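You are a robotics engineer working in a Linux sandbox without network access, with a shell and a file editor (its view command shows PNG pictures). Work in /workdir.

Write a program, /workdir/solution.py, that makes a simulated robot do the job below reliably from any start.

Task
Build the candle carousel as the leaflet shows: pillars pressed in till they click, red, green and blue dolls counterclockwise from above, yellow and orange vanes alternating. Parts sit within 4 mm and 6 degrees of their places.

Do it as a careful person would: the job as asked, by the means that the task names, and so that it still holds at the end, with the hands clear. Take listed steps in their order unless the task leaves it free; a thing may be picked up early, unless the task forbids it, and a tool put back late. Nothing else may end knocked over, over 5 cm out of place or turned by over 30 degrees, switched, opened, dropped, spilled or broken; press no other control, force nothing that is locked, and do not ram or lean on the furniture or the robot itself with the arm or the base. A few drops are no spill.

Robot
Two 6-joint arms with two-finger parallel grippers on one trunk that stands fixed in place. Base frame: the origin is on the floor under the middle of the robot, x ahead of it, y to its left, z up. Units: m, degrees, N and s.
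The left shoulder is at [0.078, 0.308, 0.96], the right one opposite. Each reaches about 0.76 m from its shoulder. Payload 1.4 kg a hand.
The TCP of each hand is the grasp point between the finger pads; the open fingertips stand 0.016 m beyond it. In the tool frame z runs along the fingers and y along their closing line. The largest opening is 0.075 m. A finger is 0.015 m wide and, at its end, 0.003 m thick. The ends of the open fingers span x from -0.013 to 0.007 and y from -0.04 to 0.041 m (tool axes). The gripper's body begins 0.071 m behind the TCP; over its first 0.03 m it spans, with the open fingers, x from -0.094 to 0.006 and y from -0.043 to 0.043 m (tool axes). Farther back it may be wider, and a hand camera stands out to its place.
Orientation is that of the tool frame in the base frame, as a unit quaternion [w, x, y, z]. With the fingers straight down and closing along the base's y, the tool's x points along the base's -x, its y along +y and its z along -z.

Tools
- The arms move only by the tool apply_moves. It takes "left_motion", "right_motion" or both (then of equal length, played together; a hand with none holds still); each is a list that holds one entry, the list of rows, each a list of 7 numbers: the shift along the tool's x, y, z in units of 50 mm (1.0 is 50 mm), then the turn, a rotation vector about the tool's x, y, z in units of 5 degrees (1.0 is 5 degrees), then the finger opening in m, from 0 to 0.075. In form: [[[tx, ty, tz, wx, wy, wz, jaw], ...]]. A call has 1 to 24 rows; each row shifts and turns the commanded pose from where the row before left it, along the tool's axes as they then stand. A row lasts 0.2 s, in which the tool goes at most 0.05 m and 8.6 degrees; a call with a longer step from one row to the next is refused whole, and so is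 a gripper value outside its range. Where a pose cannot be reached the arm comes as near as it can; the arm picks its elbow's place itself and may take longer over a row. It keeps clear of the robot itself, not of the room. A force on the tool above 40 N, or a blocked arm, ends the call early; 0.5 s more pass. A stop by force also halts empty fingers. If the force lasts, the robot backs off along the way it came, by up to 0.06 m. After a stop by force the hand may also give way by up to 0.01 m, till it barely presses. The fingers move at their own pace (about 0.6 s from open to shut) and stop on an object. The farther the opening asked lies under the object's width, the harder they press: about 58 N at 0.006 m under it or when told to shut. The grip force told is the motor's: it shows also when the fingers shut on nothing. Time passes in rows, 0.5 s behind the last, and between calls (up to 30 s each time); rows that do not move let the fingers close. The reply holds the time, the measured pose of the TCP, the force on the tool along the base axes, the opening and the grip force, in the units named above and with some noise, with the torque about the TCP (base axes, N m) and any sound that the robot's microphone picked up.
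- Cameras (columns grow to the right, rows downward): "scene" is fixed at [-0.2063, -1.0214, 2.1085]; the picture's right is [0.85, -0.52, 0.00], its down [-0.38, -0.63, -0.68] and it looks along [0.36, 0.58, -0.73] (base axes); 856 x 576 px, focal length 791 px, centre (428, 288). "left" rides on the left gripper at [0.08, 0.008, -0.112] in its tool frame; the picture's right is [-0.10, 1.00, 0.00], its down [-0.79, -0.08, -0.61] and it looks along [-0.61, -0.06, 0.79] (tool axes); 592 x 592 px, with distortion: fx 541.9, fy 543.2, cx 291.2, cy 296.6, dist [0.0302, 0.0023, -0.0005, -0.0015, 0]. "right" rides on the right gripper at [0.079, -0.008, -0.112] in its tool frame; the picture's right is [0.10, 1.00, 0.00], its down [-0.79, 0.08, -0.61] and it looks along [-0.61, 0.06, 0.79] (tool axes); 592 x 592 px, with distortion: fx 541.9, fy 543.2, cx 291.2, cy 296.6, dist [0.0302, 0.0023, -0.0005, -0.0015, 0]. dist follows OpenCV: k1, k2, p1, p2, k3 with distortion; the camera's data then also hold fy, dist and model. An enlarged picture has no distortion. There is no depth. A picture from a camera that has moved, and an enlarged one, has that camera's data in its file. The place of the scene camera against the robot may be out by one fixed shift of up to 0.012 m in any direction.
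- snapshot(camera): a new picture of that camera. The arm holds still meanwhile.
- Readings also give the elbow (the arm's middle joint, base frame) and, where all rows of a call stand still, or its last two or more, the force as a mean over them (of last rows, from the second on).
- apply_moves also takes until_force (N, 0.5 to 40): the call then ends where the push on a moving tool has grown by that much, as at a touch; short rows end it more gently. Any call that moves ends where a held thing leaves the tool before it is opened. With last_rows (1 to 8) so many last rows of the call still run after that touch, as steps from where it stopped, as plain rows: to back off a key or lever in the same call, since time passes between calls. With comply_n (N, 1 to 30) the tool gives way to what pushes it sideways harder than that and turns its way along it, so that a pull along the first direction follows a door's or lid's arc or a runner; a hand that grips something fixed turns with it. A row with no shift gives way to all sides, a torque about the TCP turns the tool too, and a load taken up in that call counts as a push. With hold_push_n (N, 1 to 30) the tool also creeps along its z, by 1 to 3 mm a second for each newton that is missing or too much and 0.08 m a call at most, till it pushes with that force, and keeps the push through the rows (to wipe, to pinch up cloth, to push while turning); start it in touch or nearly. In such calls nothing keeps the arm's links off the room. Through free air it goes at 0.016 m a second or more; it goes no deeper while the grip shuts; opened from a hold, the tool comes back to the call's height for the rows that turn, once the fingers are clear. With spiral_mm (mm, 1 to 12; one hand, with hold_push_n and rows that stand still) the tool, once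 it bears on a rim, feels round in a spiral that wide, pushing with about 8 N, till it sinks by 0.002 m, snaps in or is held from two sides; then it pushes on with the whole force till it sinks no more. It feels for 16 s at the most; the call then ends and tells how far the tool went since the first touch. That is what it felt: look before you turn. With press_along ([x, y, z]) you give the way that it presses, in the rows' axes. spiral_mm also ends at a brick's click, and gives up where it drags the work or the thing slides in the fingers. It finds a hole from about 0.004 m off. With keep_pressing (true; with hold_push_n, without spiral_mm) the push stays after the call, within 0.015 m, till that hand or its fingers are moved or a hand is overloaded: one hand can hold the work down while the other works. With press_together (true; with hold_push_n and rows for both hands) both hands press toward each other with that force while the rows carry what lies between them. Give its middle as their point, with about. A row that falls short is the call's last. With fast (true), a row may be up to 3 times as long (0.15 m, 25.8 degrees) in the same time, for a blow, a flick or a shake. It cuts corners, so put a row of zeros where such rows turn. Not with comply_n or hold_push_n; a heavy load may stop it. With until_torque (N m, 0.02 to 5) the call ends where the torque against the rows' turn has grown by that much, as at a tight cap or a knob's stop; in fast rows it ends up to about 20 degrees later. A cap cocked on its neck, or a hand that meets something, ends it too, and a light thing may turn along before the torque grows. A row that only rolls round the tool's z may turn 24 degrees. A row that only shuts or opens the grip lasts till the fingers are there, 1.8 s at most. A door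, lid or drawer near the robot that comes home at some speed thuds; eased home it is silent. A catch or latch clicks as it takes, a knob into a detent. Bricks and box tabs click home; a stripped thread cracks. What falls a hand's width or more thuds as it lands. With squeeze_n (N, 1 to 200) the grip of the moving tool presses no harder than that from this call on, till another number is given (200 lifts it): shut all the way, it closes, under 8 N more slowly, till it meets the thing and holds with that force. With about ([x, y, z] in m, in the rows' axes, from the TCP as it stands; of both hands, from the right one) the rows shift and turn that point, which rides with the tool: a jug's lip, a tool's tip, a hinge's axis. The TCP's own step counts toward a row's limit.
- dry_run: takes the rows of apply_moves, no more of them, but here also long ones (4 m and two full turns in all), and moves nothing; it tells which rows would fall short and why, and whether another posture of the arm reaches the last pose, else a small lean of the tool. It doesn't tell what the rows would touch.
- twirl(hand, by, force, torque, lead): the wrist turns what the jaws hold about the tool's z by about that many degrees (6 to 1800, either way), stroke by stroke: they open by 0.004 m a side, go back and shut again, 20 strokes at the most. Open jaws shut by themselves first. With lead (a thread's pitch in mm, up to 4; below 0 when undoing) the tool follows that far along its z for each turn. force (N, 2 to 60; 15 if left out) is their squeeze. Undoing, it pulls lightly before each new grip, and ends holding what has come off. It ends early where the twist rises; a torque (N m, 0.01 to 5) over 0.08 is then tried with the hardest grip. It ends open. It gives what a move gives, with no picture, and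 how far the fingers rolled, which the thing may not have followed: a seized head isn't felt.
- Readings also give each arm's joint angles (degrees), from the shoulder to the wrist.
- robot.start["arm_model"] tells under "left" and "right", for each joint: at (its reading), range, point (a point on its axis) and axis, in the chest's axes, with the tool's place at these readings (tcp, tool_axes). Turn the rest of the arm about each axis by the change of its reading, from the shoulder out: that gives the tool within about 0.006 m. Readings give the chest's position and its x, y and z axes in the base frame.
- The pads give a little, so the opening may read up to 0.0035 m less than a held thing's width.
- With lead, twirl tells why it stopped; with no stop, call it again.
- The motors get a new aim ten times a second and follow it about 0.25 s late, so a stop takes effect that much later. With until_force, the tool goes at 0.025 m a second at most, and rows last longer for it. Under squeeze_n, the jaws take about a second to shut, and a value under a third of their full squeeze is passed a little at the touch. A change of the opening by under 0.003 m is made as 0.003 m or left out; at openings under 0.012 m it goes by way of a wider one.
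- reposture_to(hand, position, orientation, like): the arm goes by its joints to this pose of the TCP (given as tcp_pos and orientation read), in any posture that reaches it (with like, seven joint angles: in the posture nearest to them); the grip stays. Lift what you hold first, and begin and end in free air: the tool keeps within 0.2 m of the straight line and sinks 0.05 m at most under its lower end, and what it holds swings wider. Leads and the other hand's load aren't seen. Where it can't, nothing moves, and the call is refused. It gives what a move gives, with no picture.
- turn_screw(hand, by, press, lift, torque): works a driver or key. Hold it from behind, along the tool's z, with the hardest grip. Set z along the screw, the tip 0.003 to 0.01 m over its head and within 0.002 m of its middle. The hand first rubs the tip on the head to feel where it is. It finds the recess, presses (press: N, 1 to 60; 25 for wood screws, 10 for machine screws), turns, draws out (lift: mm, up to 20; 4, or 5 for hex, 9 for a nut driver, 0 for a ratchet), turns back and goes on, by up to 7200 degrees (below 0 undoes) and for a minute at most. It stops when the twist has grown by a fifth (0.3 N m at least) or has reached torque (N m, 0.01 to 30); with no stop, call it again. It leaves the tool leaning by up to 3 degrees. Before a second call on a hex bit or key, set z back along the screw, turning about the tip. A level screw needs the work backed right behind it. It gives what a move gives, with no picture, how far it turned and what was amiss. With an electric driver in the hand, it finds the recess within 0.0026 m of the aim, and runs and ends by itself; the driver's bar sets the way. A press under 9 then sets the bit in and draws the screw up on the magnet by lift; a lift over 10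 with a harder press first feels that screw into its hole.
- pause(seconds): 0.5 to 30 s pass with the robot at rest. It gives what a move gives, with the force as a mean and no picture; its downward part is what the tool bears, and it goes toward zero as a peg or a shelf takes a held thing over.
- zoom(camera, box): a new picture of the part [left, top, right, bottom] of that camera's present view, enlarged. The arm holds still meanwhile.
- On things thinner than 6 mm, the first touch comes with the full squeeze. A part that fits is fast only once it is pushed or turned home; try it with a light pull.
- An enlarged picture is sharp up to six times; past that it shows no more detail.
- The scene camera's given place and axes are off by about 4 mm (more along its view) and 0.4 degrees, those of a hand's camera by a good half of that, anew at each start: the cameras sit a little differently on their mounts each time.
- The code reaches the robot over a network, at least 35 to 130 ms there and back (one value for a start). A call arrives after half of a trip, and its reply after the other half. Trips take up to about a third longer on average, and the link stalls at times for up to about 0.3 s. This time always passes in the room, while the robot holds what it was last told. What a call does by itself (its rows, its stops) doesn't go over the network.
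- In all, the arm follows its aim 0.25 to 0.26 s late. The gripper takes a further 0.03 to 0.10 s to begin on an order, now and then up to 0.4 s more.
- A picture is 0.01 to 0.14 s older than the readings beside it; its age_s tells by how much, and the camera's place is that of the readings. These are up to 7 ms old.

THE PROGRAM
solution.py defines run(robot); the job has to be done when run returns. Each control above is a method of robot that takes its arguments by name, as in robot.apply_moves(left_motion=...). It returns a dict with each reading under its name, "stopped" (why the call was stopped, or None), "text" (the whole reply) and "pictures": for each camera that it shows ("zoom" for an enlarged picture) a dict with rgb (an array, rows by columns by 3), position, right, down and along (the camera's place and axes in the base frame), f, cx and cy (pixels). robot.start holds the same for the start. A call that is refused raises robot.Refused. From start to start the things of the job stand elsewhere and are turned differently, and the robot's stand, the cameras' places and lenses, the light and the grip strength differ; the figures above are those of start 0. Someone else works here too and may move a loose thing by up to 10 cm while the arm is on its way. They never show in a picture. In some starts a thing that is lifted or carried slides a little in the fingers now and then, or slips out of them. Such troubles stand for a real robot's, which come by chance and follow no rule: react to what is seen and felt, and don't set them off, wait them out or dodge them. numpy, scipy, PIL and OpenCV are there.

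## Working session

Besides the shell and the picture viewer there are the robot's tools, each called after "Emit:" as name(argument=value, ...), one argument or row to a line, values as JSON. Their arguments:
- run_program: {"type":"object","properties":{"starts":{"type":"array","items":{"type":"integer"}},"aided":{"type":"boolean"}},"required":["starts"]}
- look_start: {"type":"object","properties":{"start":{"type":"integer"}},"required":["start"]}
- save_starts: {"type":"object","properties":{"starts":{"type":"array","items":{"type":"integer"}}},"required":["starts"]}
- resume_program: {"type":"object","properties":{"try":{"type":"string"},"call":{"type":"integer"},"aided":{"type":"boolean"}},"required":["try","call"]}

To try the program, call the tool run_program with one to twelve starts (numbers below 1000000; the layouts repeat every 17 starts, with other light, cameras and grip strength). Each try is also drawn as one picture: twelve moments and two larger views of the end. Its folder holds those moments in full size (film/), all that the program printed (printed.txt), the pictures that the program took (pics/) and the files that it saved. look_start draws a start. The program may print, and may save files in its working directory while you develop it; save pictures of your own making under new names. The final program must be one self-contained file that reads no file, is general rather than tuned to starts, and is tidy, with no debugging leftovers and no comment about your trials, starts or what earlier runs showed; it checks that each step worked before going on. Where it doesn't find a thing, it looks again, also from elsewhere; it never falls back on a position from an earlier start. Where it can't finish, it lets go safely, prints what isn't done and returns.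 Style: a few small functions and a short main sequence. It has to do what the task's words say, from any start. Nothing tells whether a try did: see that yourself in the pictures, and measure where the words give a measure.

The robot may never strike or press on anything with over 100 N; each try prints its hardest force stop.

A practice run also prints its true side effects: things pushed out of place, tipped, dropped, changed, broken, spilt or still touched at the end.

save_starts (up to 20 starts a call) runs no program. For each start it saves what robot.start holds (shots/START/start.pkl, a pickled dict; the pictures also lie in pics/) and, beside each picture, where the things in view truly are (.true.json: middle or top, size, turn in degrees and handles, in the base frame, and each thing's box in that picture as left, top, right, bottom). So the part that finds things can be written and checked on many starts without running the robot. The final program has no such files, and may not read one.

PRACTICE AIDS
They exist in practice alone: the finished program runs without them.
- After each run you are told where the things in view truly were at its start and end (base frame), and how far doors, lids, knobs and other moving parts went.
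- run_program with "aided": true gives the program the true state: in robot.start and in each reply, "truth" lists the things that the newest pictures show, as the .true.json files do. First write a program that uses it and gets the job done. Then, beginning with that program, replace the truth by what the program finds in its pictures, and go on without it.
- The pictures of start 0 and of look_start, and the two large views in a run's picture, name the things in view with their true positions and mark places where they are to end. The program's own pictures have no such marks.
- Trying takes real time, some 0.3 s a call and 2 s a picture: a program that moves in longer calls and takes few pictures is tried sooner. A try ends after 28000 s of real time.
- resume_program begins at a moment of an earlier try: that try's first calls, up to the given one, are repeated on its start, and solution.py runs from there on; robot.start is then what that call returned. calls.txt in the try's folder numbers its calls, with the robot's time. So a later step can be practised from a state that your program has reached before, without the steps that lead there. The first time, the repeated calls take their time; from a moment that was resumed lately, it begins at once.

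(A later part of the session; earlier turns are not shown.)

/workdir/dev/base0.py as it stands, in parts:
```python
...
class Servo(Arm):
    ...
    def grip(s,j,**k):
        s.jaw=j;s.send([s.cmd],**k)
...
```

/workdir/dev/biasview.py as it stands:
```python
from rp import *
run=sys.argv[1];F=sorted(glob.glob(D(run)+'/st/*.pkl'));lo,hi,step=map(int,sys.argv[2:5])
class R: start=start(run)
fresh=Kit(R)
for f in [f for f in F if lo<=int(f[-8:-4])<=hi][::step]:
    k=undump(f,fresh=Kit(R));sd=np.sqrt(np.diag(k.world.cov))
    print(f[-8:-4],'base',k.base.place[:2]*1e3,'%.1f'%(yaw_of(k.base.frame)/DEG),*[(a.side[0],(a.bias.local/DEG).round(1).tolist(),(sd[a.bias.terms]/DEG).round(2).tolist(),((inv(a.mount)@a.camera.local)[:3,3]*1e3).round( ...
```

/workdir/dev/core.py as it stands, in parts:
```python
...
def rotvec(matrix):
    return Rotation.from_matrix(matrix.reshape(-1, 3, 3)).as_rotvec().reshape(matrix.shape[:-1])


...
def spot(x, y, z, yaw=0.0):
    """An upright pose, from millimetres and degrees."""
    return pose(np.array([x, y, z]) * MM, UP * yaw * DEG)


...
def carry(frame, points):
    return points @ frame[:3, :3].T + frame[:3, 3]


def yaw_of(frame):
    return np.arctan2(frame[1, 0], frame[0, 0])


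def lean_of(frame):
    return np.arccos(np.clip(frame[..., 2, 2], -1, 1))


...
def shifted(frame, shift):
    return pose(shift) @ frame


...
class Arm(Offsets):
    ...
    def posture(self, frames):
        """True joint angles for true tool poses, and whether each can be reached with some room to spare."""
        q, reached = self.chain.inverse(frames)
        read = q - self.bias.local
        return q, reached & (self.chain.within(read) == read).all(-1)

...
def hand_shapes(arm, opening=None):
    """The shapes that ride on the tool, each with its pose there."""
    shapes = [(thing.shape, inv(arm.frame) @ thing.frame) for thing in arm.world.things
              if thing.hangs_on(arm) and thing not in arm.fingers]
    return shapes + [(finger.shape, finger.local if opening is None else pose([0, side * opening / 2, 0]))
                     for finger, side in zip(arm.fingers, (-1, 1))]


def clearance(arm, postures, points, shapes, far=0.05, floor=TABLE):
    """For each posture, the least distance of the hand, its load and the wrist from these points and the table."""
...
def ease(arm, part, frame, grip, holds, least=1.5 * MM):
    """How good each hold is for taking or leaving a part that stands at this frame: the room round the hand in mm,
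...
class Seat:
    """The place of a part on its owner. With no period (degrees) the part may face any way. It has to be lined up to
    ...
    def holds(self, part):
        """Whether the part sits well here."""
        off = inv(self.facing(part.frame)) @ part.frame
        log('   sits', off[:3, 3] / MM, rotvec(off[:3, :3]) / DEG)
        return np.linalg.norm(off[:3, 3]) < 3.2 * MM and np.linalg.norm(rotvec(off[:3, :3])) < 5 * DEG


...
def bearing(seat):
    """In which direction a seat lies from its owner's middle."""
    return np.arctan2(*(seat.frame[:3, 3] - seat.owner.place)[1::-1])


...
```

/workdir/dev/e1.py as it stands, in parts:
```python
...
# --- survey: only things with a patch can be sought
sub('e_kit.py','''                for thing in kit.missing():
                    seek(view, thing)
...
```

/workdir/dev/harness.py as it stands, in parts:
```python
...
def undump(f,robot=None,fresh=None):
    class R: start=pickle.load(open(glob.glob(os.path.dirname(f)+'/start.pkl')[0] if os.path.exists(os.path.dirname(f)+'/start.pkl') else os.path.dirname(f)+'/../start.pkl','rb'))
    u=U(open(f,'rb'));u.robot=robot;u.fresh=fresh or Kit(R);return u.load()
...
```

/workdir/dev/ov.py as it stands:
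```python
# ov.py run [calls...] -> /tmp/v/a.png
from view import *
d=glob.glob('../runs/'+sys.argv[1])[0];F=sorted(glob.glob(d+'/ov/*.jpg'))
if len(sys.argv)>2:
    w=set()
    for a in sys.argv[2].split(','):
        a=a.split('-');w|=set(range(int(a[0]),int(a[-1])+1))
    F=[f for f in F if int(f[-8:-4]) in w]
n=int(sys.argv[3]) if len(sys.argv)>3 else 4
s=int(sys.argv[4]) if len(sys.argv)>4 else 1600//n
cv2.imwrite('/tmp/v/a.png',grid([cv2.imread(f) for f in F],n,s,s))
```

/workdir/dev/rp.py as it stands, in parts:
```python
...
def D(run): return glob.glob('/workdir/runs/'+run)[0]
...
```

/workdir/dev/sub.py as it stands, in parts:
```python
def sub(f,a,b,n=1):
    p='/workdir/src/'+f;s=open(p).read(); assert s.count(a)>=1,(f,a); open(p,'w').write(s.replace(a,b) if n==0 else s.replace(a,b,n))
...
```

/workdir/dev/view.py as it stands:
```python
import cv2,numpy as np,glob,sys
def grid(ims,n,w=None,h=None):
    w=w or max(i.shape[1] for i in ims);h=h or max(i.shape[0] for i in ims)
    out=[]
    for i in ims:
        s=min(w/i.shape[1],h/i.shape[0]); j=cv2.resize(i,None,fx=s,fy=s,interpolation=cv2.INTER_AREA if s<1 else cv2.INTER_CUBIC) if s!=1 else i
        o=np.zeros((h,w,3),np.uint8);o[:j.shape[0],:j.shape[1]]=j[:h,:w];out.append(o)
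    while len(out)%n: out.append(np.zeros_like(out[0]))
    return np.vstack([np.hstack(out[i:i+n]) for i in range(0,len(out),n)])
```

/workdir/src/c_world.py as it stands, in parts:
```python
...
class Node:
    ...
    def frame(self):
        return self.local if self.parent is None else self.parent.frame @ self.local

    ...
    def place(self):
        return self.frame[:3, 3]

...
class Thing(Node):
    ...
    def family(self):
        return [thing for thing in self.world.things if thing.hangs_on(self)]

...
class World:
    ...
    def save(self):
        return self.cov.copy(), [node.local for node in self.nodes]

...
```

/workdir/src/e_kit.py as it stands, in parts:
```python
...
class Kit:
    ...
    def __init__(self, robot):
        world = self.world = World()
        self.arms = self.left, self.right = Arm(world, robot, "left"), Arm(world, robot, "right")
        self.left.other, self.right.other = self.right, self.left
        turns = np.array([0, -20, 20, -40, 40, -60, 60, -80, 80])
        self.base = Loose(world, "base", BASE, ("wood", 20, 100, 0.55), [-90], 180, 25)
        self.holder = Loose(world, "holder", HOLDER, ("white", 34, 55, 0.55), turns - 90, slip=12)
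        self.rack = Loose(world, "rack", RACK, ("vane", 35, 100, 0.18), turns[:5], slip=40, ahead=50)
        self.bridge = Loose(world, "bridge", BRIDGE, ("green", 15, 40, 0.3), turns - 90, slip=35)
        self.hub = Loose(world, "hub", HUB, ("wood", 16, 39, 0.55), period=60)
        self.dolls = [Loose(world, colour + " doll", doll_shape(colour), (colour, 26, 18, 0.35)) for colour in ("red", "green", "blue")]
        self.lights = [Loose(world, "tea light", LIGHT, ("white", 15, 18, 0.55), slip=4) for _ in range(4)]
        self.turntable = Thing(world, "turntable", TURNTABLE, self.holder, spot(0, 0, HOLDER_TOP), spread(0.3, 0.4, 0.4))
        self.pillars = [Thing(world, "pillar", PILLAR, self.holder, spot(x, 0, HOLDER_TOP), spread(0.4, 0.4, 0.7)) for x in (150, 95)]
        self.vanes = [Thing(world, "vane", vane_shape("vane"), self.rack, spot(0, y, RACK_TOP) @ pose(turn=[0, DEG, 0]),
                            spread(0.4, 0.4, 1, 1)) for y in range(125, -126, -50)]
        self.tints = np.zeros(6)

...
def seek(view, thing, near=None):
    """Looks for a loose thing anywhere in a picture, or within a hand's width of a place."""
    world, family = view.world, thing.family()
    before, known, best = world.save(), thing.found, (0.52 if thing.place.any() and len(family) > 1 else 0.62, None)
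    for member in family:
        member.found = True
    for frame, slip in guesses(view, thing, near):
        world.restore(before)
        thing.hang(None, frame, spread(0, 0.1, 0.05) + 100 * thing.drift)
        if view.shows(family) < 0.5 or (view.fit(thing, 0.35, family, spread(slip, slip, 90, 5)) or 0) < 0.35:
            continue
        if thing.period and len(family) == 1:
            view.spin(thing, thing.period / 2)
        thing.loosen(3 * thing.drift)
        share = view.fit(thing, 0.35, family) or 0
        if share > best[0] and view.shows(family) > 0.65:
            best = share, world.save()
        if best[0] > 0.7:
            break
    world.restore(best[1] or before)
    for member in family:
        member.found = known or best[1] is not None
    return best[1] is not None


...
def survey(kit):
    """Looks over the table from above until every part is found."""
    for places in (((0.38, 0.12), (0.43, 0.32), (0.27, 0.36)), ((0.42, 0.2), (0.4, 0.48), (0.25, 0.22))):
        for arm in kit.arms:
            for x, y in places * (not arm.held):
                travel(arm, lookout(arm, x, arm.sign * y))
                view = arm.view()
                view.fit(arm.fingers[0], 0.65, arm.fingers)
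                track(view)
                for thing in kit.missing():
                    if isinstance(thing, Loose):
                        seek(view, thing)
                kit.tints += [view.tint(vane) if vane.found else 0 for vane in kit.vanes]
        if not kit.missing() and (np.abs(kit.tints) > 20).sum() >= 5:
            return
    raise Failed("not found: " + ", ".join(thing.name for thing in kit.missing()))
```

View /tmp/v/a.png

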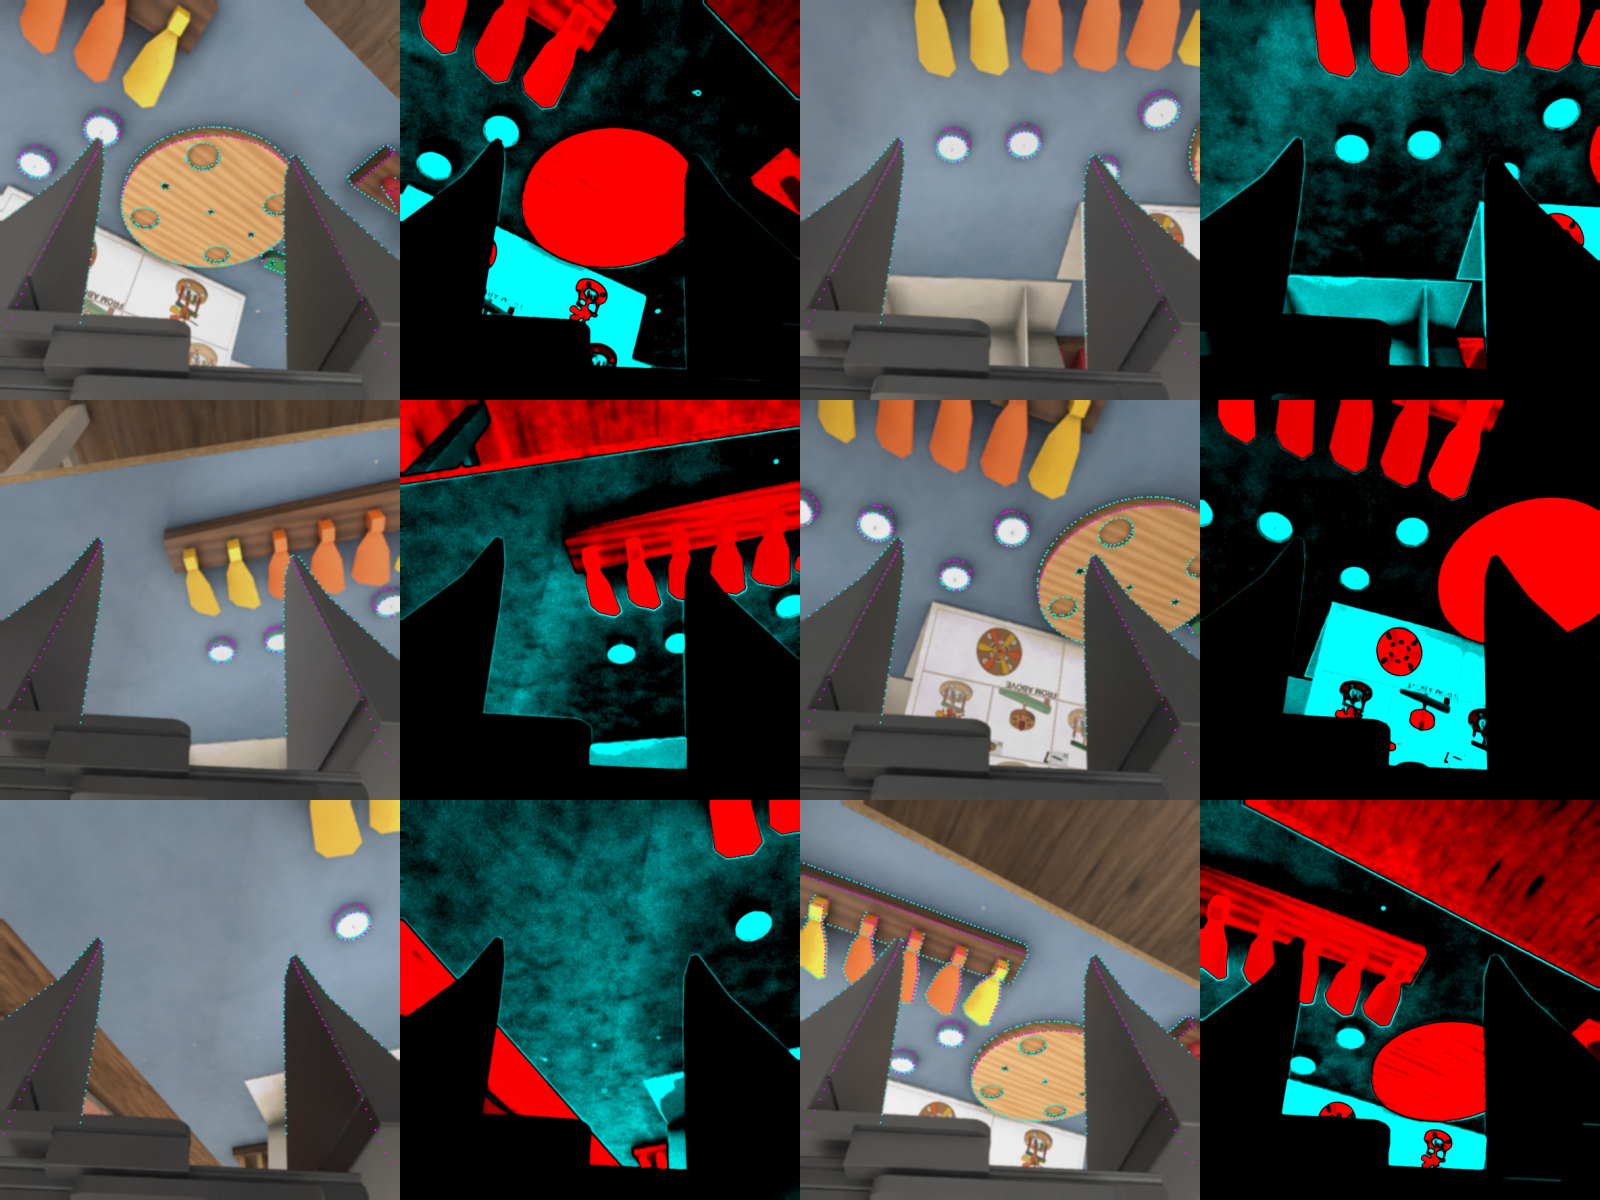

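```bash
cd /workdir/dev; PYTHONPATH=. python3 - <<'E'
from sub import *
sub('e_kit.py','("white", 34, 55, 0.55)','("white", 34, 55, 0.4)')
sub('e_kit.py','("white", 15, 18, 0.55)','("white", 15, 18, 0.4)')
sub('e_kit.py','("vane", 35, 100, 0.18)','("vane", 35, 100, 0.1)')
sub('e_kit.py','''    before, known, best = world.save(), thing.found, (0.52 if thing.place.any() and len(family) > 1 else 0.62, None)
''','''    least = 0.62 if len(family) == 1 else 0.52 if thing.place.any() else 0.58
    before, known, best = world.save(), thing.found, (least, None)
''')
sub('e_kit.py','''    for places in (((0.38, 0.12), (0.43, 0.32), (0.27, 0.36)), ((0.42, 0.2), (0.4, 0.48), (0.25, 0.22))):
        for arm in kit.arms:
            for x, y in places * (not arm.held):
''','''    elsewhere = np.random.default_rng().uniform(-0.025, 0.025, (3, 2)) + [(0.41, 0.2), (0.38, 0.45), (0.27, 0.23)]
    for places in ([(0.38, 0.12), (0.43, 0.32), (0.26, 0.32)], elsewhere):
        for arm in [arm for arm in kit.arms if not arm.held]:
            for x, y in places:
''')
E
python3 build.py; python3 brief.py 025_start235 400 | cut -c1-1200;  python3 brief.py 025_start238 560 | cut -c1-1200
```

```text
== 025_start235
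 ck9@407 8s: h0 [-0.6 0.8 0.4] sits [-0.6 0.6 0.4] [-0. 0.1 0.]
 ck10@543 187s: r tea light @417 TROUBLE Failed the tea light is not where it should be r tea light gap 36.7 h9 [-0. 0.9 4.2] h3 [-0. 1.1 4.5] h16 [-0.7 -0.5 0.3] sits [-0.7 0.5 0.3] [-0. -0.3 -0.]
 ck11@589 70s: r tea light gap 36.7 h8 [-0.4 1.1 0.7] sits [0.1 -0.6 0.4] [0.2 -0.1 0.]
 ck12@624 55s: r tea light gap 36.4 h4 [0.8 -0.1 0.4] sits [-0.6 0.3 0.4] [-0.1 -0.1 -0.]
 ck13@705 118s: l bridge gap 25.2 h4 [0.4 -0.5 28.2] h4 [0.6 -1.1 28.3] h3 [-1. 0.1 21.3] [0.3 0.3 0.4] sits [-0.4 -0.3 0.4] [0.1 0. 0.1]
 ck14@754 82s: l hub @707 TROUBLE Failed the hub is not where it should be l hub gap 16.9 h3 [0.5 0. 8.1] [-0.3 0.4 -0.3] sits [-0.1 0.1 -0.5] [-0.1 0.1 0.]
 ck15@908 215s: r yellow vane gap 11.9 @776 TROUBLE Failed the rack came along with the yellow vane r yellow vane gap 12.2 @794 TROUBLE Failed the rack came along with the yellow vane r yellow vane gap 12.2 h11 [-0.2 -0.3 14.4] h1 [-0.1 -0.3 15.9] h1 [-0.4 -0.3 14.5] h1 [-0.4 -0.2 14.5] h10 [0.4 0.2 4.9] [-0. 0.2 0.9] sits [0.3 -0.2 0.7] [0. 2.5 0.2]
 ck16@1072 194s: r orange vane gap 12.2 h22 [3.1 -2.3 15.7] h4 [3.5 -1.2 17.5] h16 [0.8 0.1 13.1] [0.3 -0.1 0.7] sits [0.9 0.1 0.7] [0.2 2.7 0.1]
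 ck17@1171 122s: r yellow vane gap 12.2 h12 [-0.5 0.4 14.6] h11 [0.6 0.3 4.1] [0.3 0.1 0.8] sits [0.5 0.5 0.9] [-2. 2.6 0.3]
 end@1173: @1171 TROUBLE Failed no grasp for the orange vane @1173 TROUBLE Failed no grasp for the orange vane @1173 TROUBLE Failed no grasp for the orange vane @1173 TROUBLE Failed no grasp for the orange vane @1173 TROUBLE Failed no grasp for the orange vane @1173 TROUBLE Failed no grasp for the orange vane GAVE UP no grasp for the orange vane
== 025_start238
 ck13@581 24s: h4 [-0.8 0.9 18.6] [0.3 0.1 0.4] sits [0.1 0.2 0.2] [-0. 0.1 -0.1]
 ck14@834 266s: l hub gap 16.8 h4 [0.3 0.6 14.9] h8 [0. 0.5 14.9] h13 [1.4 1. 14.8] h2 [0.9 0.3 14.6] h1 [0.6 0.6 14.6] h3 [-0.3 2.1 14.7] h7 [1.8 0.9 14.7] h2 [2.2 -0.5 14.7] h9 [0.9 1.2 14.8] h3 [2.3 0.6 14.7] h1 [2. 0.9 14.7] h3 [1.3 0.6 14.8] @798 TROUBLE Failed the hub did not go in h8 [0.3 0.1 8.9] [0.6 0.2 -0.8] sits [-0.4 0.3 -0.5] [0.1 -0. 0.]
 ck15@909 96s: r yellow vane gap 12.0 h15 [0.3 -0.2 7.3] [0.1 -0.3 0.5] sits [0.4 -0.3 0.6] [-0.1 2.1 -0.2]
 ck16@976 89s: r orange vane gap 12.0 h13 [0.6 -0.1 7.7] [0.3 -0.1 0.9] sits [0.5 -0.1 0.8] [-0.1 2.7 -0.2]
 ck17@1033 80s: r yellow vane gap 12.0 h10 [0.4 0. 3.8] [0.3 -0.3 0.8] sits [0.6 -0.1 0.7] [0.1 2.6 -0.]
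 ck18@1081 73s: r orange vane gap 12.2 h6 [0.4 0.3 5.5] [0.2 0.3 0.9] sits [1.1 -0.1 0.6] [0.2 2.5 0.1]
 ck19@1141 83s: r yellow vane gap 12.2 h11 [0.7 0.4 6.6] [0.3 0.3 0.9] sits [0.6 0.1 0.6] [-0.1 2.2 0.1]
 ck20@1226 106s: r orange vane gap 12.2 h19 [0.1 0.1 7.1] [-0.1 0.1 0.7] sits [1.1 0.2 0.3] [-0.2 2.9 0.3]
 ck21@1229 7s: 
```

```bash
cd /workdir/dev; python3 biasview.py 025_start235 0 1200 40 | cut -c1-260;  python3 biasview.py 025_start238 0 1200 50 | cut -c1-260
```

```text
0004 base [0. 0.] 0.0 ('l', [0.0, 0.0, 0.0, 0.0, 0.0, 0.0], [1.2, 1.5, 1.5, 2.0, 2.0, 2.0], [0.0, 0.0, 0.0]) ('r', [0.0, 0.0, 0.0, 0.0, 0.0, 0.0], [1.2, 1.5, 1.5, 2.0, 2.0, 2.0], [-0.0, -0.0, 0.0])
0088 base [483.3  32.4] 0.0 ('l', [1.5, -0.2, 0.2, 0.4, -2.0, -0.1], [0.2, 0.21, 0.32, 0.2, 0.15, 0.2], [1.3, 0.0, 4.5]) ('r', [-3.3, -3.0, 2.8, 3.6, -1.5, 2.5], [0.32, 0.42, 0.41, 0.28, 0.22, 0.43], [0.2, -2.6, -0.5])
0167 base [484.1  32.4] 0.5 ('l', [1.5, -0.3, 0.6, 0.3, -1.6, -0.1], [0.18, 0.17, 0.26, 0.17, 0.12, 0.18], [1.5, -0.2, 4.6]) ('r', [-3.7, -2.6, 2.4, 3.8, -1.9, 1.4], [0.28, 0.38, 0.34, 0.25, 0.2, 0.34], [0.1, -2.7, -0.7])
0253 base [482.9  34.1] 0.5 ('l', [1.4, -0.4, 0.8, 0.3, -1.6, -0.0], [0.18, 0.16, 0.23, 0.15, 0.12, 0.17], [1.5, -0.2, 4.4]) ('r', [-3.7, -2.7, 2.4, 3.8, -2.0, 1.2], [0.26, 0.37, 0.32, 0.24, 0.18, 0.3], [0.1, -2.7, -0.8])
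0325 base [482.   35.9] 0.7 ('l', [1.4, -0.5, 0.7, 0.5, -1.5, 0.1], [0.18, 0.15, 0.21, 0.14, 0.12, 0.17], [1.5, -0.2, 4.3]) ('r', [-3.6, -2.7, 2.2, 4.0, -1.9, 1.4], [0.25, 0.36, 0.3, 0.23, 0.18, 0.28], [0.1, -2.7, -0.9])
0406 base [487.8  43.5] 1.1 ('l', [0.1, -0.4, 0.6, 0.5, -1.7, -0.1], [0.12, 0.14, 0.18, 0.13, 0.11, 0.16], [1.4, -0.1, 4.3]) ('r', [-2.2, -0.3, 0.6, 3.2, -1.7, 1.7], [0.14, 0.18, 0.22, 0.19, 0.15, 0.21], [0.5, -2.7, -1.0])
0483 base [490.2  43. ] 1.8 ('l', [0.0, -0.3, 0.4, 0.5, -1.8, -0.0], [0.12, 0.14, 0.17, 0.13, 0.11, 0.15], [1.4, -0.2, 4.2]) ('r', [-2.2, -0.2, 0.6, 3.1, -1.7, 1.9], [0.11, 0.14, 0.2, 0.16, 0.12, 0.16], [0.3, -2.6, -0.9])
0545 base [490.5  42.6] 1.8 ('l', [0.0, -0.4, 0.4, 0.6, -1.9, -0.1], [0.12, 0.14, 0.15, 0.12, 0.1, 0.15], [1.4, -0.2, 4.2]) ('r', [-2.2, -0.1, 0.7, 3.1, -1.6, 1.8], [0.1, 0.14, 0.2, 0.16, 0.12, 0.16], [0.2, -2.6, -0.9])
0622 base [489.1  42.9] 1.4 ('l', [-0.1, -0.2, 0.1, 0.6, -2.0, -0.2], [0.11, 0.13, 0.14, 0.12, 0.1, 0.15], [1.5, -0.2, 4.0]) ('r', [-2.1, -0.1, 0.9, 2.6, -1.7, 2.2], [0.11, 0.14, 0.2, 0.15, 0.11, 0.15], [-0.2, -2.3, -0.9])
0697 base [491.  44.] 1.6 ('l', [0.0, -0.1, 0.1, 0.5, -1.9, -0.1], [0.11, 0.12, 0.16, 0.13, 0.1, 0.16], [1.4, -0.2, 4.0]) ('r', [-2.2, -0.1, 0.7, 2.7, -1.8, 2.1], [0.11, 0.14, 0.19, 0.15, 0.1, 0.15], [-0.2, -2.4, -0.9])
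0791 base [490.5  44.1] 1.4 ('l', [0.1, -0.0, 0.0, 0.7, -1.9, -0.0], [0.12, 0.14, 0.18, 0.14, 0.12, 0.16], [1.4, -0.3, 4.0]) ('r', [-2.1, -0.2, 0.5, 2.8, -1.8, 2.3], [0.15, 0.16, 0.19, 0.16, 0.14, 0.17], [-0.2, -2.4, -0.8])
0864 base [490.6  42.5] 1.7 ('l', [0.0, 0.1, -0.0, 0.7, -2.0, 0.1], [0.12, 0.14, 0.17, 0.14, 0.11, 0.15], [1.4, -0.3, 4.0]) ('r', [-2.1, -0.0, 0.6, 2.9, -1.9, 2.2], [0.11, 0.15, 0.19, 0.15, 0.12, 0.15], [-0.2, -2.4, -0.8])
0935 base [490.   41.7] 1.8 ('l', [-0.1, 0.1, -0.0, 0.6, -2.1, 0.2], [0.11, 0.13, 0.16, 0.13, 0.1, 0.14], [1.4, -0.3, 4.0]) ('r', [-2.1, -0.1, 0.6, 2.9, -1.9, 2.1], [0.12, 0.15, 0.19, 0.15, 0.13, 0.15], [-0.2, -2.4, -0.8])
0996 base [491.5  42.2] 1.8 ('l', [-0.2, 0.1, 0.1, 0.5, -2.3, 0.2], [0.11, 0.13, 0.15, 0.13, 0.1, 0.14], [1.3, -0.4, 4.0]) ('r', [-2.2, -0.1, 0.7, 3.0, -1.9, 2.0], [0.1, 0.14, 0.19, 0.14, 0.11, 0.14], [-0.2, -2.4, -0.8])
1056 base [491.4  42.5] 2.0 ('l', [-0.3, 0.0, 0.2, 0.4, -2.4, 0.3], [0.1, 0.13, 0.14, 0.12, 0.09, 0.14], [1.3, -0.4, 3.9]) ('r', [-2.1, -0.0, 0.7, 3.0, -1.9, 1.9], [0.09, 0.13, 0.19, 0.14, 0.11, 0.13], [-0.2, -2.4, -0.8])
1127 base [492.   43.3] 1.7 ('l', [-0.4, 0.0, 0.2, 0.3, -2.5, 0.3], [0.1, 0.13, 0.14, 0.12, 0.09, 0.13], [1.2, -0.4, 3.9]) ('r', [-2.2, 0.0, 0.6, 3.0, -1.9, 1.9], [0.11, 0.15, 0.2, 0.15, 0.12, 0.14], [-0.2, -2.4, -0.9])
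0004 base [0. 0.] 0.0 ('l', [0.0, 0.0, 0.0, 0.0, 0.0, 0.0], [1.2, 1.5, 1.5, 2.0, 2.0, 2.0], [0.0, 0.0, 0.0]) ('r', [0.0, 0.0, 0.0, 0.0, 0.0, 0.0], [1.2, 1.5, 1.5, 2.0, 2.0, 2.0], [-0.0, -0.0, 0.0])
0118 base [478.1  29.8] -2.6 ('l', [-0.6, -0.1, 0.3, 1.0, -0.9, 0.4], [0.19, 0.21, 0.3, 0.19, 0.14, 0.19], [-0.5, 1.8, -0.4]) ('r', [-0.4, -0.9, 0.6, -0.1, -2.0, -3.2], [0.27, 0.38, 0.37, 0.27, 0.2, 0.32], [0.2, -0.9, -1.7])
0220 base [477.7  29.6] -2.4 ('l', [-0.7, -0.2, 0.5, 0.9, -0.9, 0.3], [0.18, 0.17, 0.23, 0.16, 0.13, 0.17], [-0.4, 1.8, -0.4]) ('r', [-0.4, -1.0, 0.7, -0.2, -2.1, -3.5], [0.25, 0.36, 0.32, 0.24, 0.18, 0.29], [0.2, -1.0, -1.8])
0316 base [477.   30.8] -2.4 ('l', [-0.8, -0.2, 0.5, 1.2, -0.8, 0.4], [0.18, 0.16, 0.22, 0.16, 0.14, 0.18], [-0.3, 1.8, -0.5]) ('r', [-0.3, -1.0, 0.4, -0.2, -2.0, -3.3], [0.24, 0.35, 0.3, 0.22, 0.17, 0.27], [0.2, -0.9, -1.9])
0408 base [479.4  30.9] -2.1 ('l', [-1.0, -0.2, 0.3, 1.1, -0.8, 0.3], [0.13, 0.14, 0.19, 0.14, 0.11, 0.16], [-0.4, 1.9, -0.5]) ('r', [-0.2, -0.3, -0.0, -0.2, -1.8, -3.3], [0.15, 0.19, 0.22, 0.19, 0.15, 0.21], [0.2, -0.9, -2.1])
0502 base [479.3  31.6] -2.3 ('l', [-1.2, -0.2, 0.1, 1.2, -1.0, 0.3], [0.12, 0.13, 0.16, 0.13, 0.1, 0.16], [-0.4, 1.9, -0.6]) ('r', [-0.1, 0.0, -0.0, -0.3, -1.5, -3.2], [0.12, 0.15, 0.2, 0.17, 0.14, 0.19], [0.2, -0.7, -2.3])
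0601 base [477.7  30.4] -1.8 ('l', [-1.0, 0.0, 0.0, 1.2, -1.0, 0.5], [0.12, 0.13, 0.18, 0.14, 0.12, 0.16], [-0.4, 1.9, -0.7]) ('r', [-0.1, 0.0, -0.2, -0.2, -1.7, -3.2], [0.12, 0.14, 0.19, 0.16, 0.13, 0.18], [0.3, -0.7, -2.2])
0676 base [478.2  30.5] -1.8 ('l', [-1.0, 0.1, 0.1, 1.2, -0.9, 0.5], [0.11, 0.13, 0.18, 0.13, 0.11, 0.13], [-0.3, 1.9, -0.7]) ('r', [-0.1, 0.0, -0.5, -0.1, -1.8, -3.2], [0.11, 0.14, 0.18, 0.16, 0.13, 0.18], [0.4, -0.7, -2.2])
0751 base [478.6  30.7] -1.7 ('l', [-1.0, 0.1, 0.1, 1.2, -0.8, 0.4], [0.1, 0.13, 0.18, 0.13, 0.1, 0.12], [-0.4, 1.9, -0.7]) ('r', [-0.1, 0.0, -0.7, -0.0, -2.0, -3.3], [0.11, 0.14, 0.17, 0.15, 0.12, 0.18], [0.4, -0.7, -2.2])
0828 base [479.5  31.3] -1.6 ('l', [-1.1, 0.1, 0.1, 1.2, -0.8, 0.3], [0.1, 0.13, 0.18, 0.13, 0.1, 0.12], [-0.4, 1.9, -0.7]) ('r', [-0.1, 0.1, -0.9, 0.0, -2.1, -3.3], [0.11, 0.14, 0.17, 0.15, 0.12, 0.18], [0.5, -0.7, -2.1])
0926 base [480.5  31.9] -1.9 ('l', [-1.0, 0.1, -0.0, 1.2, -0.9, 0.4], [0.1, 0.13, 0.17, 0.13, 0.1, 0.12], [-0.5, 1.9, -0.7]) ('r', [-0.1, 0.3, -0.8, 0.1, -2.0, -3.4], [0.13, 0.15, 0.18, 0.16, 0.13, 0.18], [0.6, -0.8, -2.2])
1011 base [479.5  29.9] -2.1 ('l', [-1.1, 0.0, 0.2, 1.1, -1.1, 0.5], [0.1, 0.13, 0.15, 0.12, 0.1, 0.12], [-0.5, 1.8, -0.7]) ('r', [-0.2, 0.3, -0.6, 0.3, -1.8, -3.5], [0.12, 0.15, 0.19, 0.16, 0.13, 0.17], [0.6, -0.8, -2.3])
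1109 base [478.5  29.8] -2.3 ('l', [-1.1, 0.0, 0.2, 1.1, -1.3, 0.5], [0.09, 0.12, 0.15, 0.12, 0.09, 0.11], [-0.5, 1.8, -0.7]) ('r', [-0.2, 0.2, -0.4, 0.4, -1.8, -3.3], [0.12, 0.15, 0.2, 0.16, 0.14, 0.17], [0.6, -0.7, -2.4])
1196 base [478.3  28.8] -2.4 ('l', [-1.2, -0.0, 0.2, 1.1, -1.4, 0.6], [0.09, 0.12, 0.14, 0.12, 0.09, 0.11], [-0.6, 1.8, -0.7]) ('r', [-0.1, 0.2, -0.3, 0.5, -1.7, -3.2], [0.11, 0.15, 0.2, 0.16, 0.13, 0.17], [0.6, -0.7, -2.5])
```

```bash
cd /workdir/dev; cat > /tmp/t.py <<'E'
from rp import *
k=undump(D('025_start235')+'/end.pkl');grip=GRIPS['vane']
seat=Seat(k.hub, spot(0, 0, 0, 60 * 3) @ spot(SLOT_SPAN, 0, HUB_TOP), 360, 0.25)
print('hub',k.hub.place*1e3,'bearing',bearing(seat)/DEG,'lean',lean_of(k.hub.frame)/DEG)
parts=[v for v in k.vanes if v.name.startswith('orange') and not v.built_in]
for a in k.arms:
    print(a.side,'leave',ease(a,parts[0],seat.frame,grip,seat.turns[:,None]@grip.holds[0]).max(0))
    for p in parts: print('  take',p.place*1e3,ease(a,p,p.frame,grip,grip.holds))
a=k.right;loc=k.hub.local
for d in range(-40,41,10):
    k.hub.local=loc@spot(0,0,0,d)
    print('%4.0f'%(bearing(seat)/DEG),ease(a,parts[0],seat.frame,grip,seat.turns[:,None]@grip.holds[0]).max(0), a.posture(shifted(seat.frame@grip.holds[0],UP*(grip.depth+HOVER)))[1].astype(int))
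E
PYTHONPATH=. python3 /tmp/t.py
```

```text
Traceback (most recent call last):
  File "/tmp/t.py", line 1, in <module>
    from rp import *
  File "/workdir/dev/rp.py", line 1, in <module>
    from harness import *
  File "/workdir/dev/harness.py", line 4, in <module>
    import numpy as np,cv2
ModuleNotFoundError: No module named 'cv2'
```

```bash
cd /workdir/dev; cp /tmp/t.py t31.py; python3 t31.py
```

```text
hub [491.8  43.  904.1] bearing 56.22603579707234 lean 2.388980117893006
left leave [-1. -1. -1. -1. -1. -1. -1. -1. -1. -1. -1. -1.]
  take [ 368.2 -167.4  763.1] [[-1.  -1.  -1.  -1.  -1.   3.9  5.7  7.2  7.9  7.7  7.4  7.1]]
  take [ 365.2 -217.3  763.1] [[-1.  -1.  -1.  -1.  -1.  -1.  -1.  -1.  -1.  -1.   4.   5.1]]
right leave [-1. -1. -1. -1. -1. -1. -1. -1. -1. -1. -1. -1.]
  take [ 368.2 -167.4  763.1] [[11.1 11.  10.8 10.6 10.4 10.2  9.9  9.6  9.3  9.   8.6  8.3]]
  take [ 365.2 -217.3  763.1] [[11.3 11.2 11.  10.9 10.7 10.4 10.2  9.9  9.6  9.3  9.   8.7]]
  16 [-1. -1. -1. -1. -1. -1. -1. -1. -1. -1. -1. -1.] [0 0 0 0 0 0 0 0 1 1 1 1]
  26 [-1.  -1.  -1.  -1.  -1.  -1.  -1.   0.4 -1.  -1.  -1.  -1. ] [0 0 0 0 0 0 0 1 1 1 1 1]
  36 [-1.  -1.  -1.  -1.  -1.  -1.  -1.   0.5 -1.  -1.  -1.  -1. ] [0 0 0 0 0 0 0 1 1 1 1 1]
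  46 [-1.  -1.  -1.  -1.  -1.  -1.  -1.   0.4 -1.  -1.  -1.  -1. ] [0 0 0 0 0 0 0 1 1 1 1 1]
  56 [-1. -1. -1. -1. -1. -1. -1. -1. -1. -1. -1. -1.] [0 0 0 0 0 0 0 0 1 1 1 1]
  66 [-1. -1. -1. -1. -1. -1. -1. -1. -1. -1. -1. -1.] [0 0 0 0 0 0 0 0 1 1 1 1]
  77 [-1. -1. -1. -1. -1. -1. -1. -1. -1. -1. -1. -1.] [0 0 0 0 0 0 0 0 0 1 1 1]
  87 [-1. -1. -1. -1. -1. -1. -1. -1. -1. -1. -1. -1.] [0 0 0 0 0 0 0 0 0 0 1 1]
  97 [-1. -1. -1. -1. -1. -1. -1. -1. -1. -1. -1. -1.] [0 0 0 0 0 0 0 0 0 0 0 1]
```

```bash
cd /workdir/dev; cat > t32.py <<'E'
from rp import *
k=undump(D('025_start235')+'/end.pkl');grip=GRIPS['vane']
seat=Seat(k.hub, spot(0, 0, 0, 60 * 3) @ spot(SLOT_SPAN, 0, HUB_TOP), 360, 0.25)
part=[v for v in k.vanes if v.name.startswith('orange') and not v.built_in][0];a=k.right
print('hub lean vec',rotvec(k.hub.frame[:3,:3]@spot(0,0,0,-yaw_of(k.hub.frame)/DEG)[:3,:3])/DEG)
names=['palm','camera','fingerA','fingerB']
for t,h in zip(TILTS/DEG,grip.holds[0]):
    f=seat.frame@h;o=[]
    for st,fr in(('seat',f),('hover',shifted(f,UP*(grip.depth+HOVER))),('back',f@BACK)):
        q,r=a.posture(fr);best=(9,'')
        for th in k.base.family():
            P=carry(th.frame,th.shape.skin);P=P[P[:,2]>seat.frame[2,3]+grip.tips-.0005]
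            if not len(P): continue
            for nm,sh in zip(names,hand_shapes(a,grip.opening)):
                c=clearance(a,q[None],P,[sh],.02,0)[0]
                if c<best[0]: best=c,th.name+str(k.vanes.index(th) if th in k.vanes else '')+'/'+nm
        o.append('%s %d %.1f %s q=%s'%(st,r,best[0]*1e3,best[1],(q/DEG).round().astype(int)))
    print('%.0f'%t,' | '.join(o))
E
python3 t32.py
```

```text
hub lean vec [2.1 1.2 0. ]
8 seat 0 20.0 hub/palm q=[ 39  87  30  88  85 -18] | hover 0 17.5 yellow vane0/palm q=[ 39  86  30  88  85 -18] | back 0 10.1 yellow vane0/palm q=[ 39  84  30  88  85 -18]
12 seat 0 8.5 yellow vane0/palm q=[ 39  84  30  88  84 -18] | hover 0 1.0 yellow vane0/palm q=[ 39  83  30  88  84 -18] | back 0 -12.8 yellow vane0/palm q=[ 38  81  30  88  84 -18]
16 seat 0 -13.9 yellow vane0/palm q=[ 38  81  30  88  83 -18] | hover 0 -17.7 yellow vane0/palm q=[ 38  80  30  88  83 -18] | back 0 -33.5 yellow vane0/palm q=[ 38  78  30  88  82 -19]
20 seat 0 -32.8 yellow vane0/palm q=[ 38  78  30  88  81 -18] | hover 0 -33.2 yellow vane0/palm q=[ 38  77  30  88  81 -18] | back 0 -28.2 hub/palm q=[ 37  74  30  88  81 -18]
24 seat 0 -28.1 hub/palm q=[ 37  74  30  88  80 -18] | hover 0 -27.8 hub/palm q=[ 37  74  30  88  80 -18] | back 0 -32.4 yellow vane0/palm q=[ 37  70  30  88  79 -18]
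28 seat 0 -26.5 yellow vane0/palm q=[ 37  68  30  82  78 -17] | hover 0 -28.7 yellow vane0/palm q=[ 37  70  30  88  78 -17] | back 0 -9.4 yellow vane0/fingerA q=[ 36  64  30  88  78 -18]
32 seat 0 -2.1 yellow vane4/fingerA q=[ 37  59  30  63  77 -17] | hover 0 -7.2 yellow vane0/fingerA q=[ 37  63  30  77  77 -17] | back 0 14.0 hub/fingerA q=[ 35  52  32  66  76 -18]
36 seat 1 1.7 yellow vane4/fingerA q=[ 36  50  46  49  76 -16] | hover 0 20.0 hub/palm q=[ 36  53  32  60  76 -16] | back 1 12.5 hub/fingerA q=[ 35  43  50  53  75 -17]
40 seat 1 1.1 yellow vane4/fingerA q=[ 36  44  58  39  74 -16] | hover 1 20.0 hub/palm q=[ 36  45  48  48  74 -16] | back 1 11.3 hub/fingerA q=[ 34  37  62  42  73 -17]
44 seat 1 0.5 yellow vane4/fingerA q=[ 35  40  67  30  73 -15] | hover 1 20.0 hub/palm q=[ 35  40  59  38  73 -15] | back 1 9.9 hub/fingerA q=[ 34  32  72  33  72 -16]
48 seat 1 0.3 yellow vane4/fingerA q=[ 35  37  75  22  72 -14] | hover 1 20.0 hub/palm q=[ 35  36  68  29  72 -14] | back 1 8.8 hub/fingerA q=[ 33  29  81  25  70 -15]
52 seat 1 0.3 yellow vane4/fingerA q=[ 34  34  81  14  70 -13] | hover 1 20.0 hub/palm q=[ 34  33  76  20  70 -13] | back 1 8.0 hub/fingerB q=[ 32  26  88  16  69 -14]
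```

```bash
cd /workdir/dev; awk '$1>=595 && $1<=834' ../runs/025_start238/log.txt | grep -v ' J \|line_up' | grep -B3 -A3 dipped | cut -c1-170 | head -120; python3 ov.py 025_start238 606-612,640-643,826-830 4 400
```

```text
 604  933.8     fits turnta:- hub:0.83
 605  933.8      hover [0.4 0.2 3.6] crooked 1.1 turns [0.0, 0.43, 0.0, 0.02, -0.06, 0.0] [0.1 0.2]
 605  933.8    fits bridge:0.85 turnta:0.81 hub:0.81
 606  936.7     dipped [-0.2  1.1 14.1]
 607  936.7    fits turnta:- hub:0.82
 608  936.7     seen [ 0.3  0.6 14.9] [-0.9 -0.6 -0. ]
 608  936.7    fits bridge:0.85 turnta:0.79 hub:0.81
--
 631  959.8     fits turnta:- hub:0.82
 632  959.8      hover [0.9 0.5 8.5] crooked 0.9 turns [0.0, 1.0, 0.0, 0.06, -0.14, 0.0] [0.3 0.5]
 632  959.8    fits bridge:0.85 turnta:0.83 hub:0.81
 633  963.1     dipped [-0.5  0.7 14.4]
 634  963.1    fits turnta:- hub:0.82
 635  963.1     seen [ 0.   0.5 14.9] [-0.7 -0.6 -0. ]
 635  963.1    fits bridge:0.85 turnta:0.80 hub:0.81
--
 673 1000.5     fits turnta:- hub:0.83
 674 1000.5      hover [ 0.2 -0.8  9.2] crooked 0.6 turns [0.0, 1.12, 0.0, -0.09, 0.22, 0.0] [0.4 0.8]
 674 1000.5    fits bridge:0.84 turnta:0.83 hub:0.81
 675 1003.8     dipped [ 0.7  1.  14.1]
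 676 1003.8    fits turnta:- hub:0.81
 677 1003.8     seen [ 1.4  1.  14.8] [-0.5 -0.4 -0. ]
 677 1003.8    fits bridge:0.86 turnta:0.83 hub:0.81
--
 682 1009.3     fits turnta:- hub:0.82
 683 1009.3      hover [0.5 0.3 4.4] crooked 0.5 turns [0.0, 0.53, 0.0, 0.03, -0.09, 0.0] [0.1 0.3]
 683 1009.3    fits bridge:0.84 turnta:0.81 hub:0.81
 684 1012.4     dipped [ 0.3  0.2 13.7]
 685 1012.4    fits turnta:- hub:0.81
 686 1012.4     seen [ 0.9  0.3 14.6] [-0.3 -0.3 -0. ]
 686 1012.4    fits bridge:0.85 turnta:0.83 hub:0.82
 688 1014.9     fits turnta:- hub:0.84
 689 1014.9      hover [ 0.9 -0.2  8.7] crooked 0.4 turns [0.0, 1.03, 0.0, 0.06, 0.07, 0.0] [0.3 0.3]
 689 1014.9    fits bridge:0.84 turnta:0.81 hub:0.81
 690 1018.2     dipped [ 0.1  0.1 13.5]
 691 1018.2    fits turnta:- hub:0.80
 692 1018.2     seen [ 0.6  0.6 14.6] [-0.2 -0.5 -0. ]
 692 1018.2    fits bridge:0.84 turnta:0.83 hub:0.81
--
 700 1026.6     fits turnta:- hub:0.81
 701 1026.6      hover [ 0.5 -0.4  5.6] crooked 0.6 turns [0.0, 0.66, 0.0, 0.02, 0.13, 0.0] [0.1 0.5]
 701 1026.6    fits bridge:0.84 turnta:0.83 hub:0.81
 702 1029.8     dipped [-0.5  1.8 13.6]
 703 1029.8    fits turnta:- hub:0.82
 704 1029.8     seen [-0.3  2.1 14.7] [-0.1 -0.6 -0. ]
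 704 1029.8    fits bridge:0.86 turnta:0.83 hub:0.82
--
 724 1049.9     fits turnta:- hub:0.82
 725 1049.9      hover [ 0.4 -0.4  2.6] crooked 0.3 turns [0.0, 0.31, 0.0, 0.03, 0.11, 0.0] [0.2 0.4]
 725 1049.9    fits bridge:0.86 turnta:0.81 hub:0.82
 726 1052.8     dipped [ 1.6  0.8 13.8]
 727 1052.8    fits turnta:- hub:0.81
 728 1052.8     seen [ 1.8  0.9 14.7] [ 0.  -0.4  0. ]
 728 1052.8    fits bridge:0.85 turnta:0.82 hub:0.82
--
 733 1058.3     fits turnta:- hub:0.82
 734 1058.3      hover [ 0.2 -0.2  7.3] crooked 0.4 turns [0.0, 0.88, 0.0, -0.07, 0.06, 0.0] [0.3 0.2]
 734 1058.3    fits bridge:0.84 turnta:0.82 hub:0.81
 735 1061.6     dipped [ 1.2 -0.5 13.5]
 736 1061.6    fits turnta:- hub:0.82
 737 1061.6     seen [ 2.2 -0.5 14.7] [ 0.4 -0.6  0. ]
 737 1061.6    fits bridge:0.84 turnta:0.82 hub:0.82
--
 763 1087.4     fits turnta:- hub:0.82
 764 1087.4      hover [ 0.7 -0.2  4.4] crooked 0.8 turns [0.0, 0.52, 0.0, 0.08, 0.06, 0.0] [0.4 0.2]
 764 1087.4    fits bridge:0.84 turnta:0.80 hub:0.82
 765 1090.5     dipped [ 0.4  1.2 13.9]
 766 1090.5    fits turnta:- hub:0.83
 767 1090.5     seen [ 0.9  1.2 14.8] [ 0.7 -0.8  0. ]
 767 1090.5    fits bridge:0.85 turnta:0.83 hub:0.82
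--
 775 1098.7     fits turnta:- hub:0.81
 776 1098.7      hover [-0.1 -0.3  5.3] crooked 0.8 turns [0.0, 0.65, 0.0, -0.1, 0.09, 0.0] [0.5 0.3]
 776 1098.7    fits bridge:0.84 turnta:0.81 hub:0.81
 777 1101.8     dipped [ 1.5  0.3 13.8]
 778 1101.8    fits turnta:- hub:0.82
 779 1101.8     seen [ 2.3  0.6 14.7] [ 0.7 -0.6  0. ]
 779 1101.8    fits bridge:0.85 turnta:0.82 hub:0.82
 781 1104.3     fits turnta:- hub:0.82
 782 1104.3      hover [ 0.2 -0.3  3.1] crooked 0.9 turns [0.0, 0.38, 0.0, -0.02, 0.1, 0.0] [0.1 0.3]
 782 1104.3    fits bridge:0.85 turnta:0.78 hub:0.81
 783 1107.2     dipped [ 1.6  0.9 13.2]
 784 1107.2    fits turnta:- hub:0.82
 785 1107.2     seen [ 2.   0.9 14.7] [ 0.7 -0.7  0. ]
 785 1107.2    fits bridge:0.86 turnta:0.83 hub:0.83
--
 793 1115.5     fits turnta:- hub:0.82
 794 1115.5      hover [0.  0.2 5.7] crooked 1.3 turns [0.0, 0.7, 0.0, -0.09, -0.07, 0.0] [0.4 0.2]
 794 1115.5    fits bridge:0.85 turnta:0.81 hub:0.83
 795 1118.7     dipped [ 0.  1. 14.]
 796 1118.7    fits turnta:- hub:0.82
 797 1118.7     seen [ 1.3  0.6 14.8] [ 1.2 -1.2  0. ]
 797 1118.7    fits bridge:0.84 turnta:0.82 hub:0.81
--
 822 1150.3     fits turnta:- hub:0.83
 823 1150.3      hover [0.8 0.3 8.5] crooked 0.1 turns [0.0, 1.0, 0.0, 0.05, -0.06, 0.0] [0.2 0.2]
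 823 1150.3    fits bridge:0.85 turnta:0.82 hub:0.82
 824 1153.6     dipped [ 0.2 -0.4  8.6]
 825 1153.6    fits turnta:- hub:0.81
 826 1153.6     seen [0.3 0.1 8.9] [ 0.   0.7 -0. ]
 826 1153.6    fits bridge:0.82 turnta:0.83 hub:0.82
```

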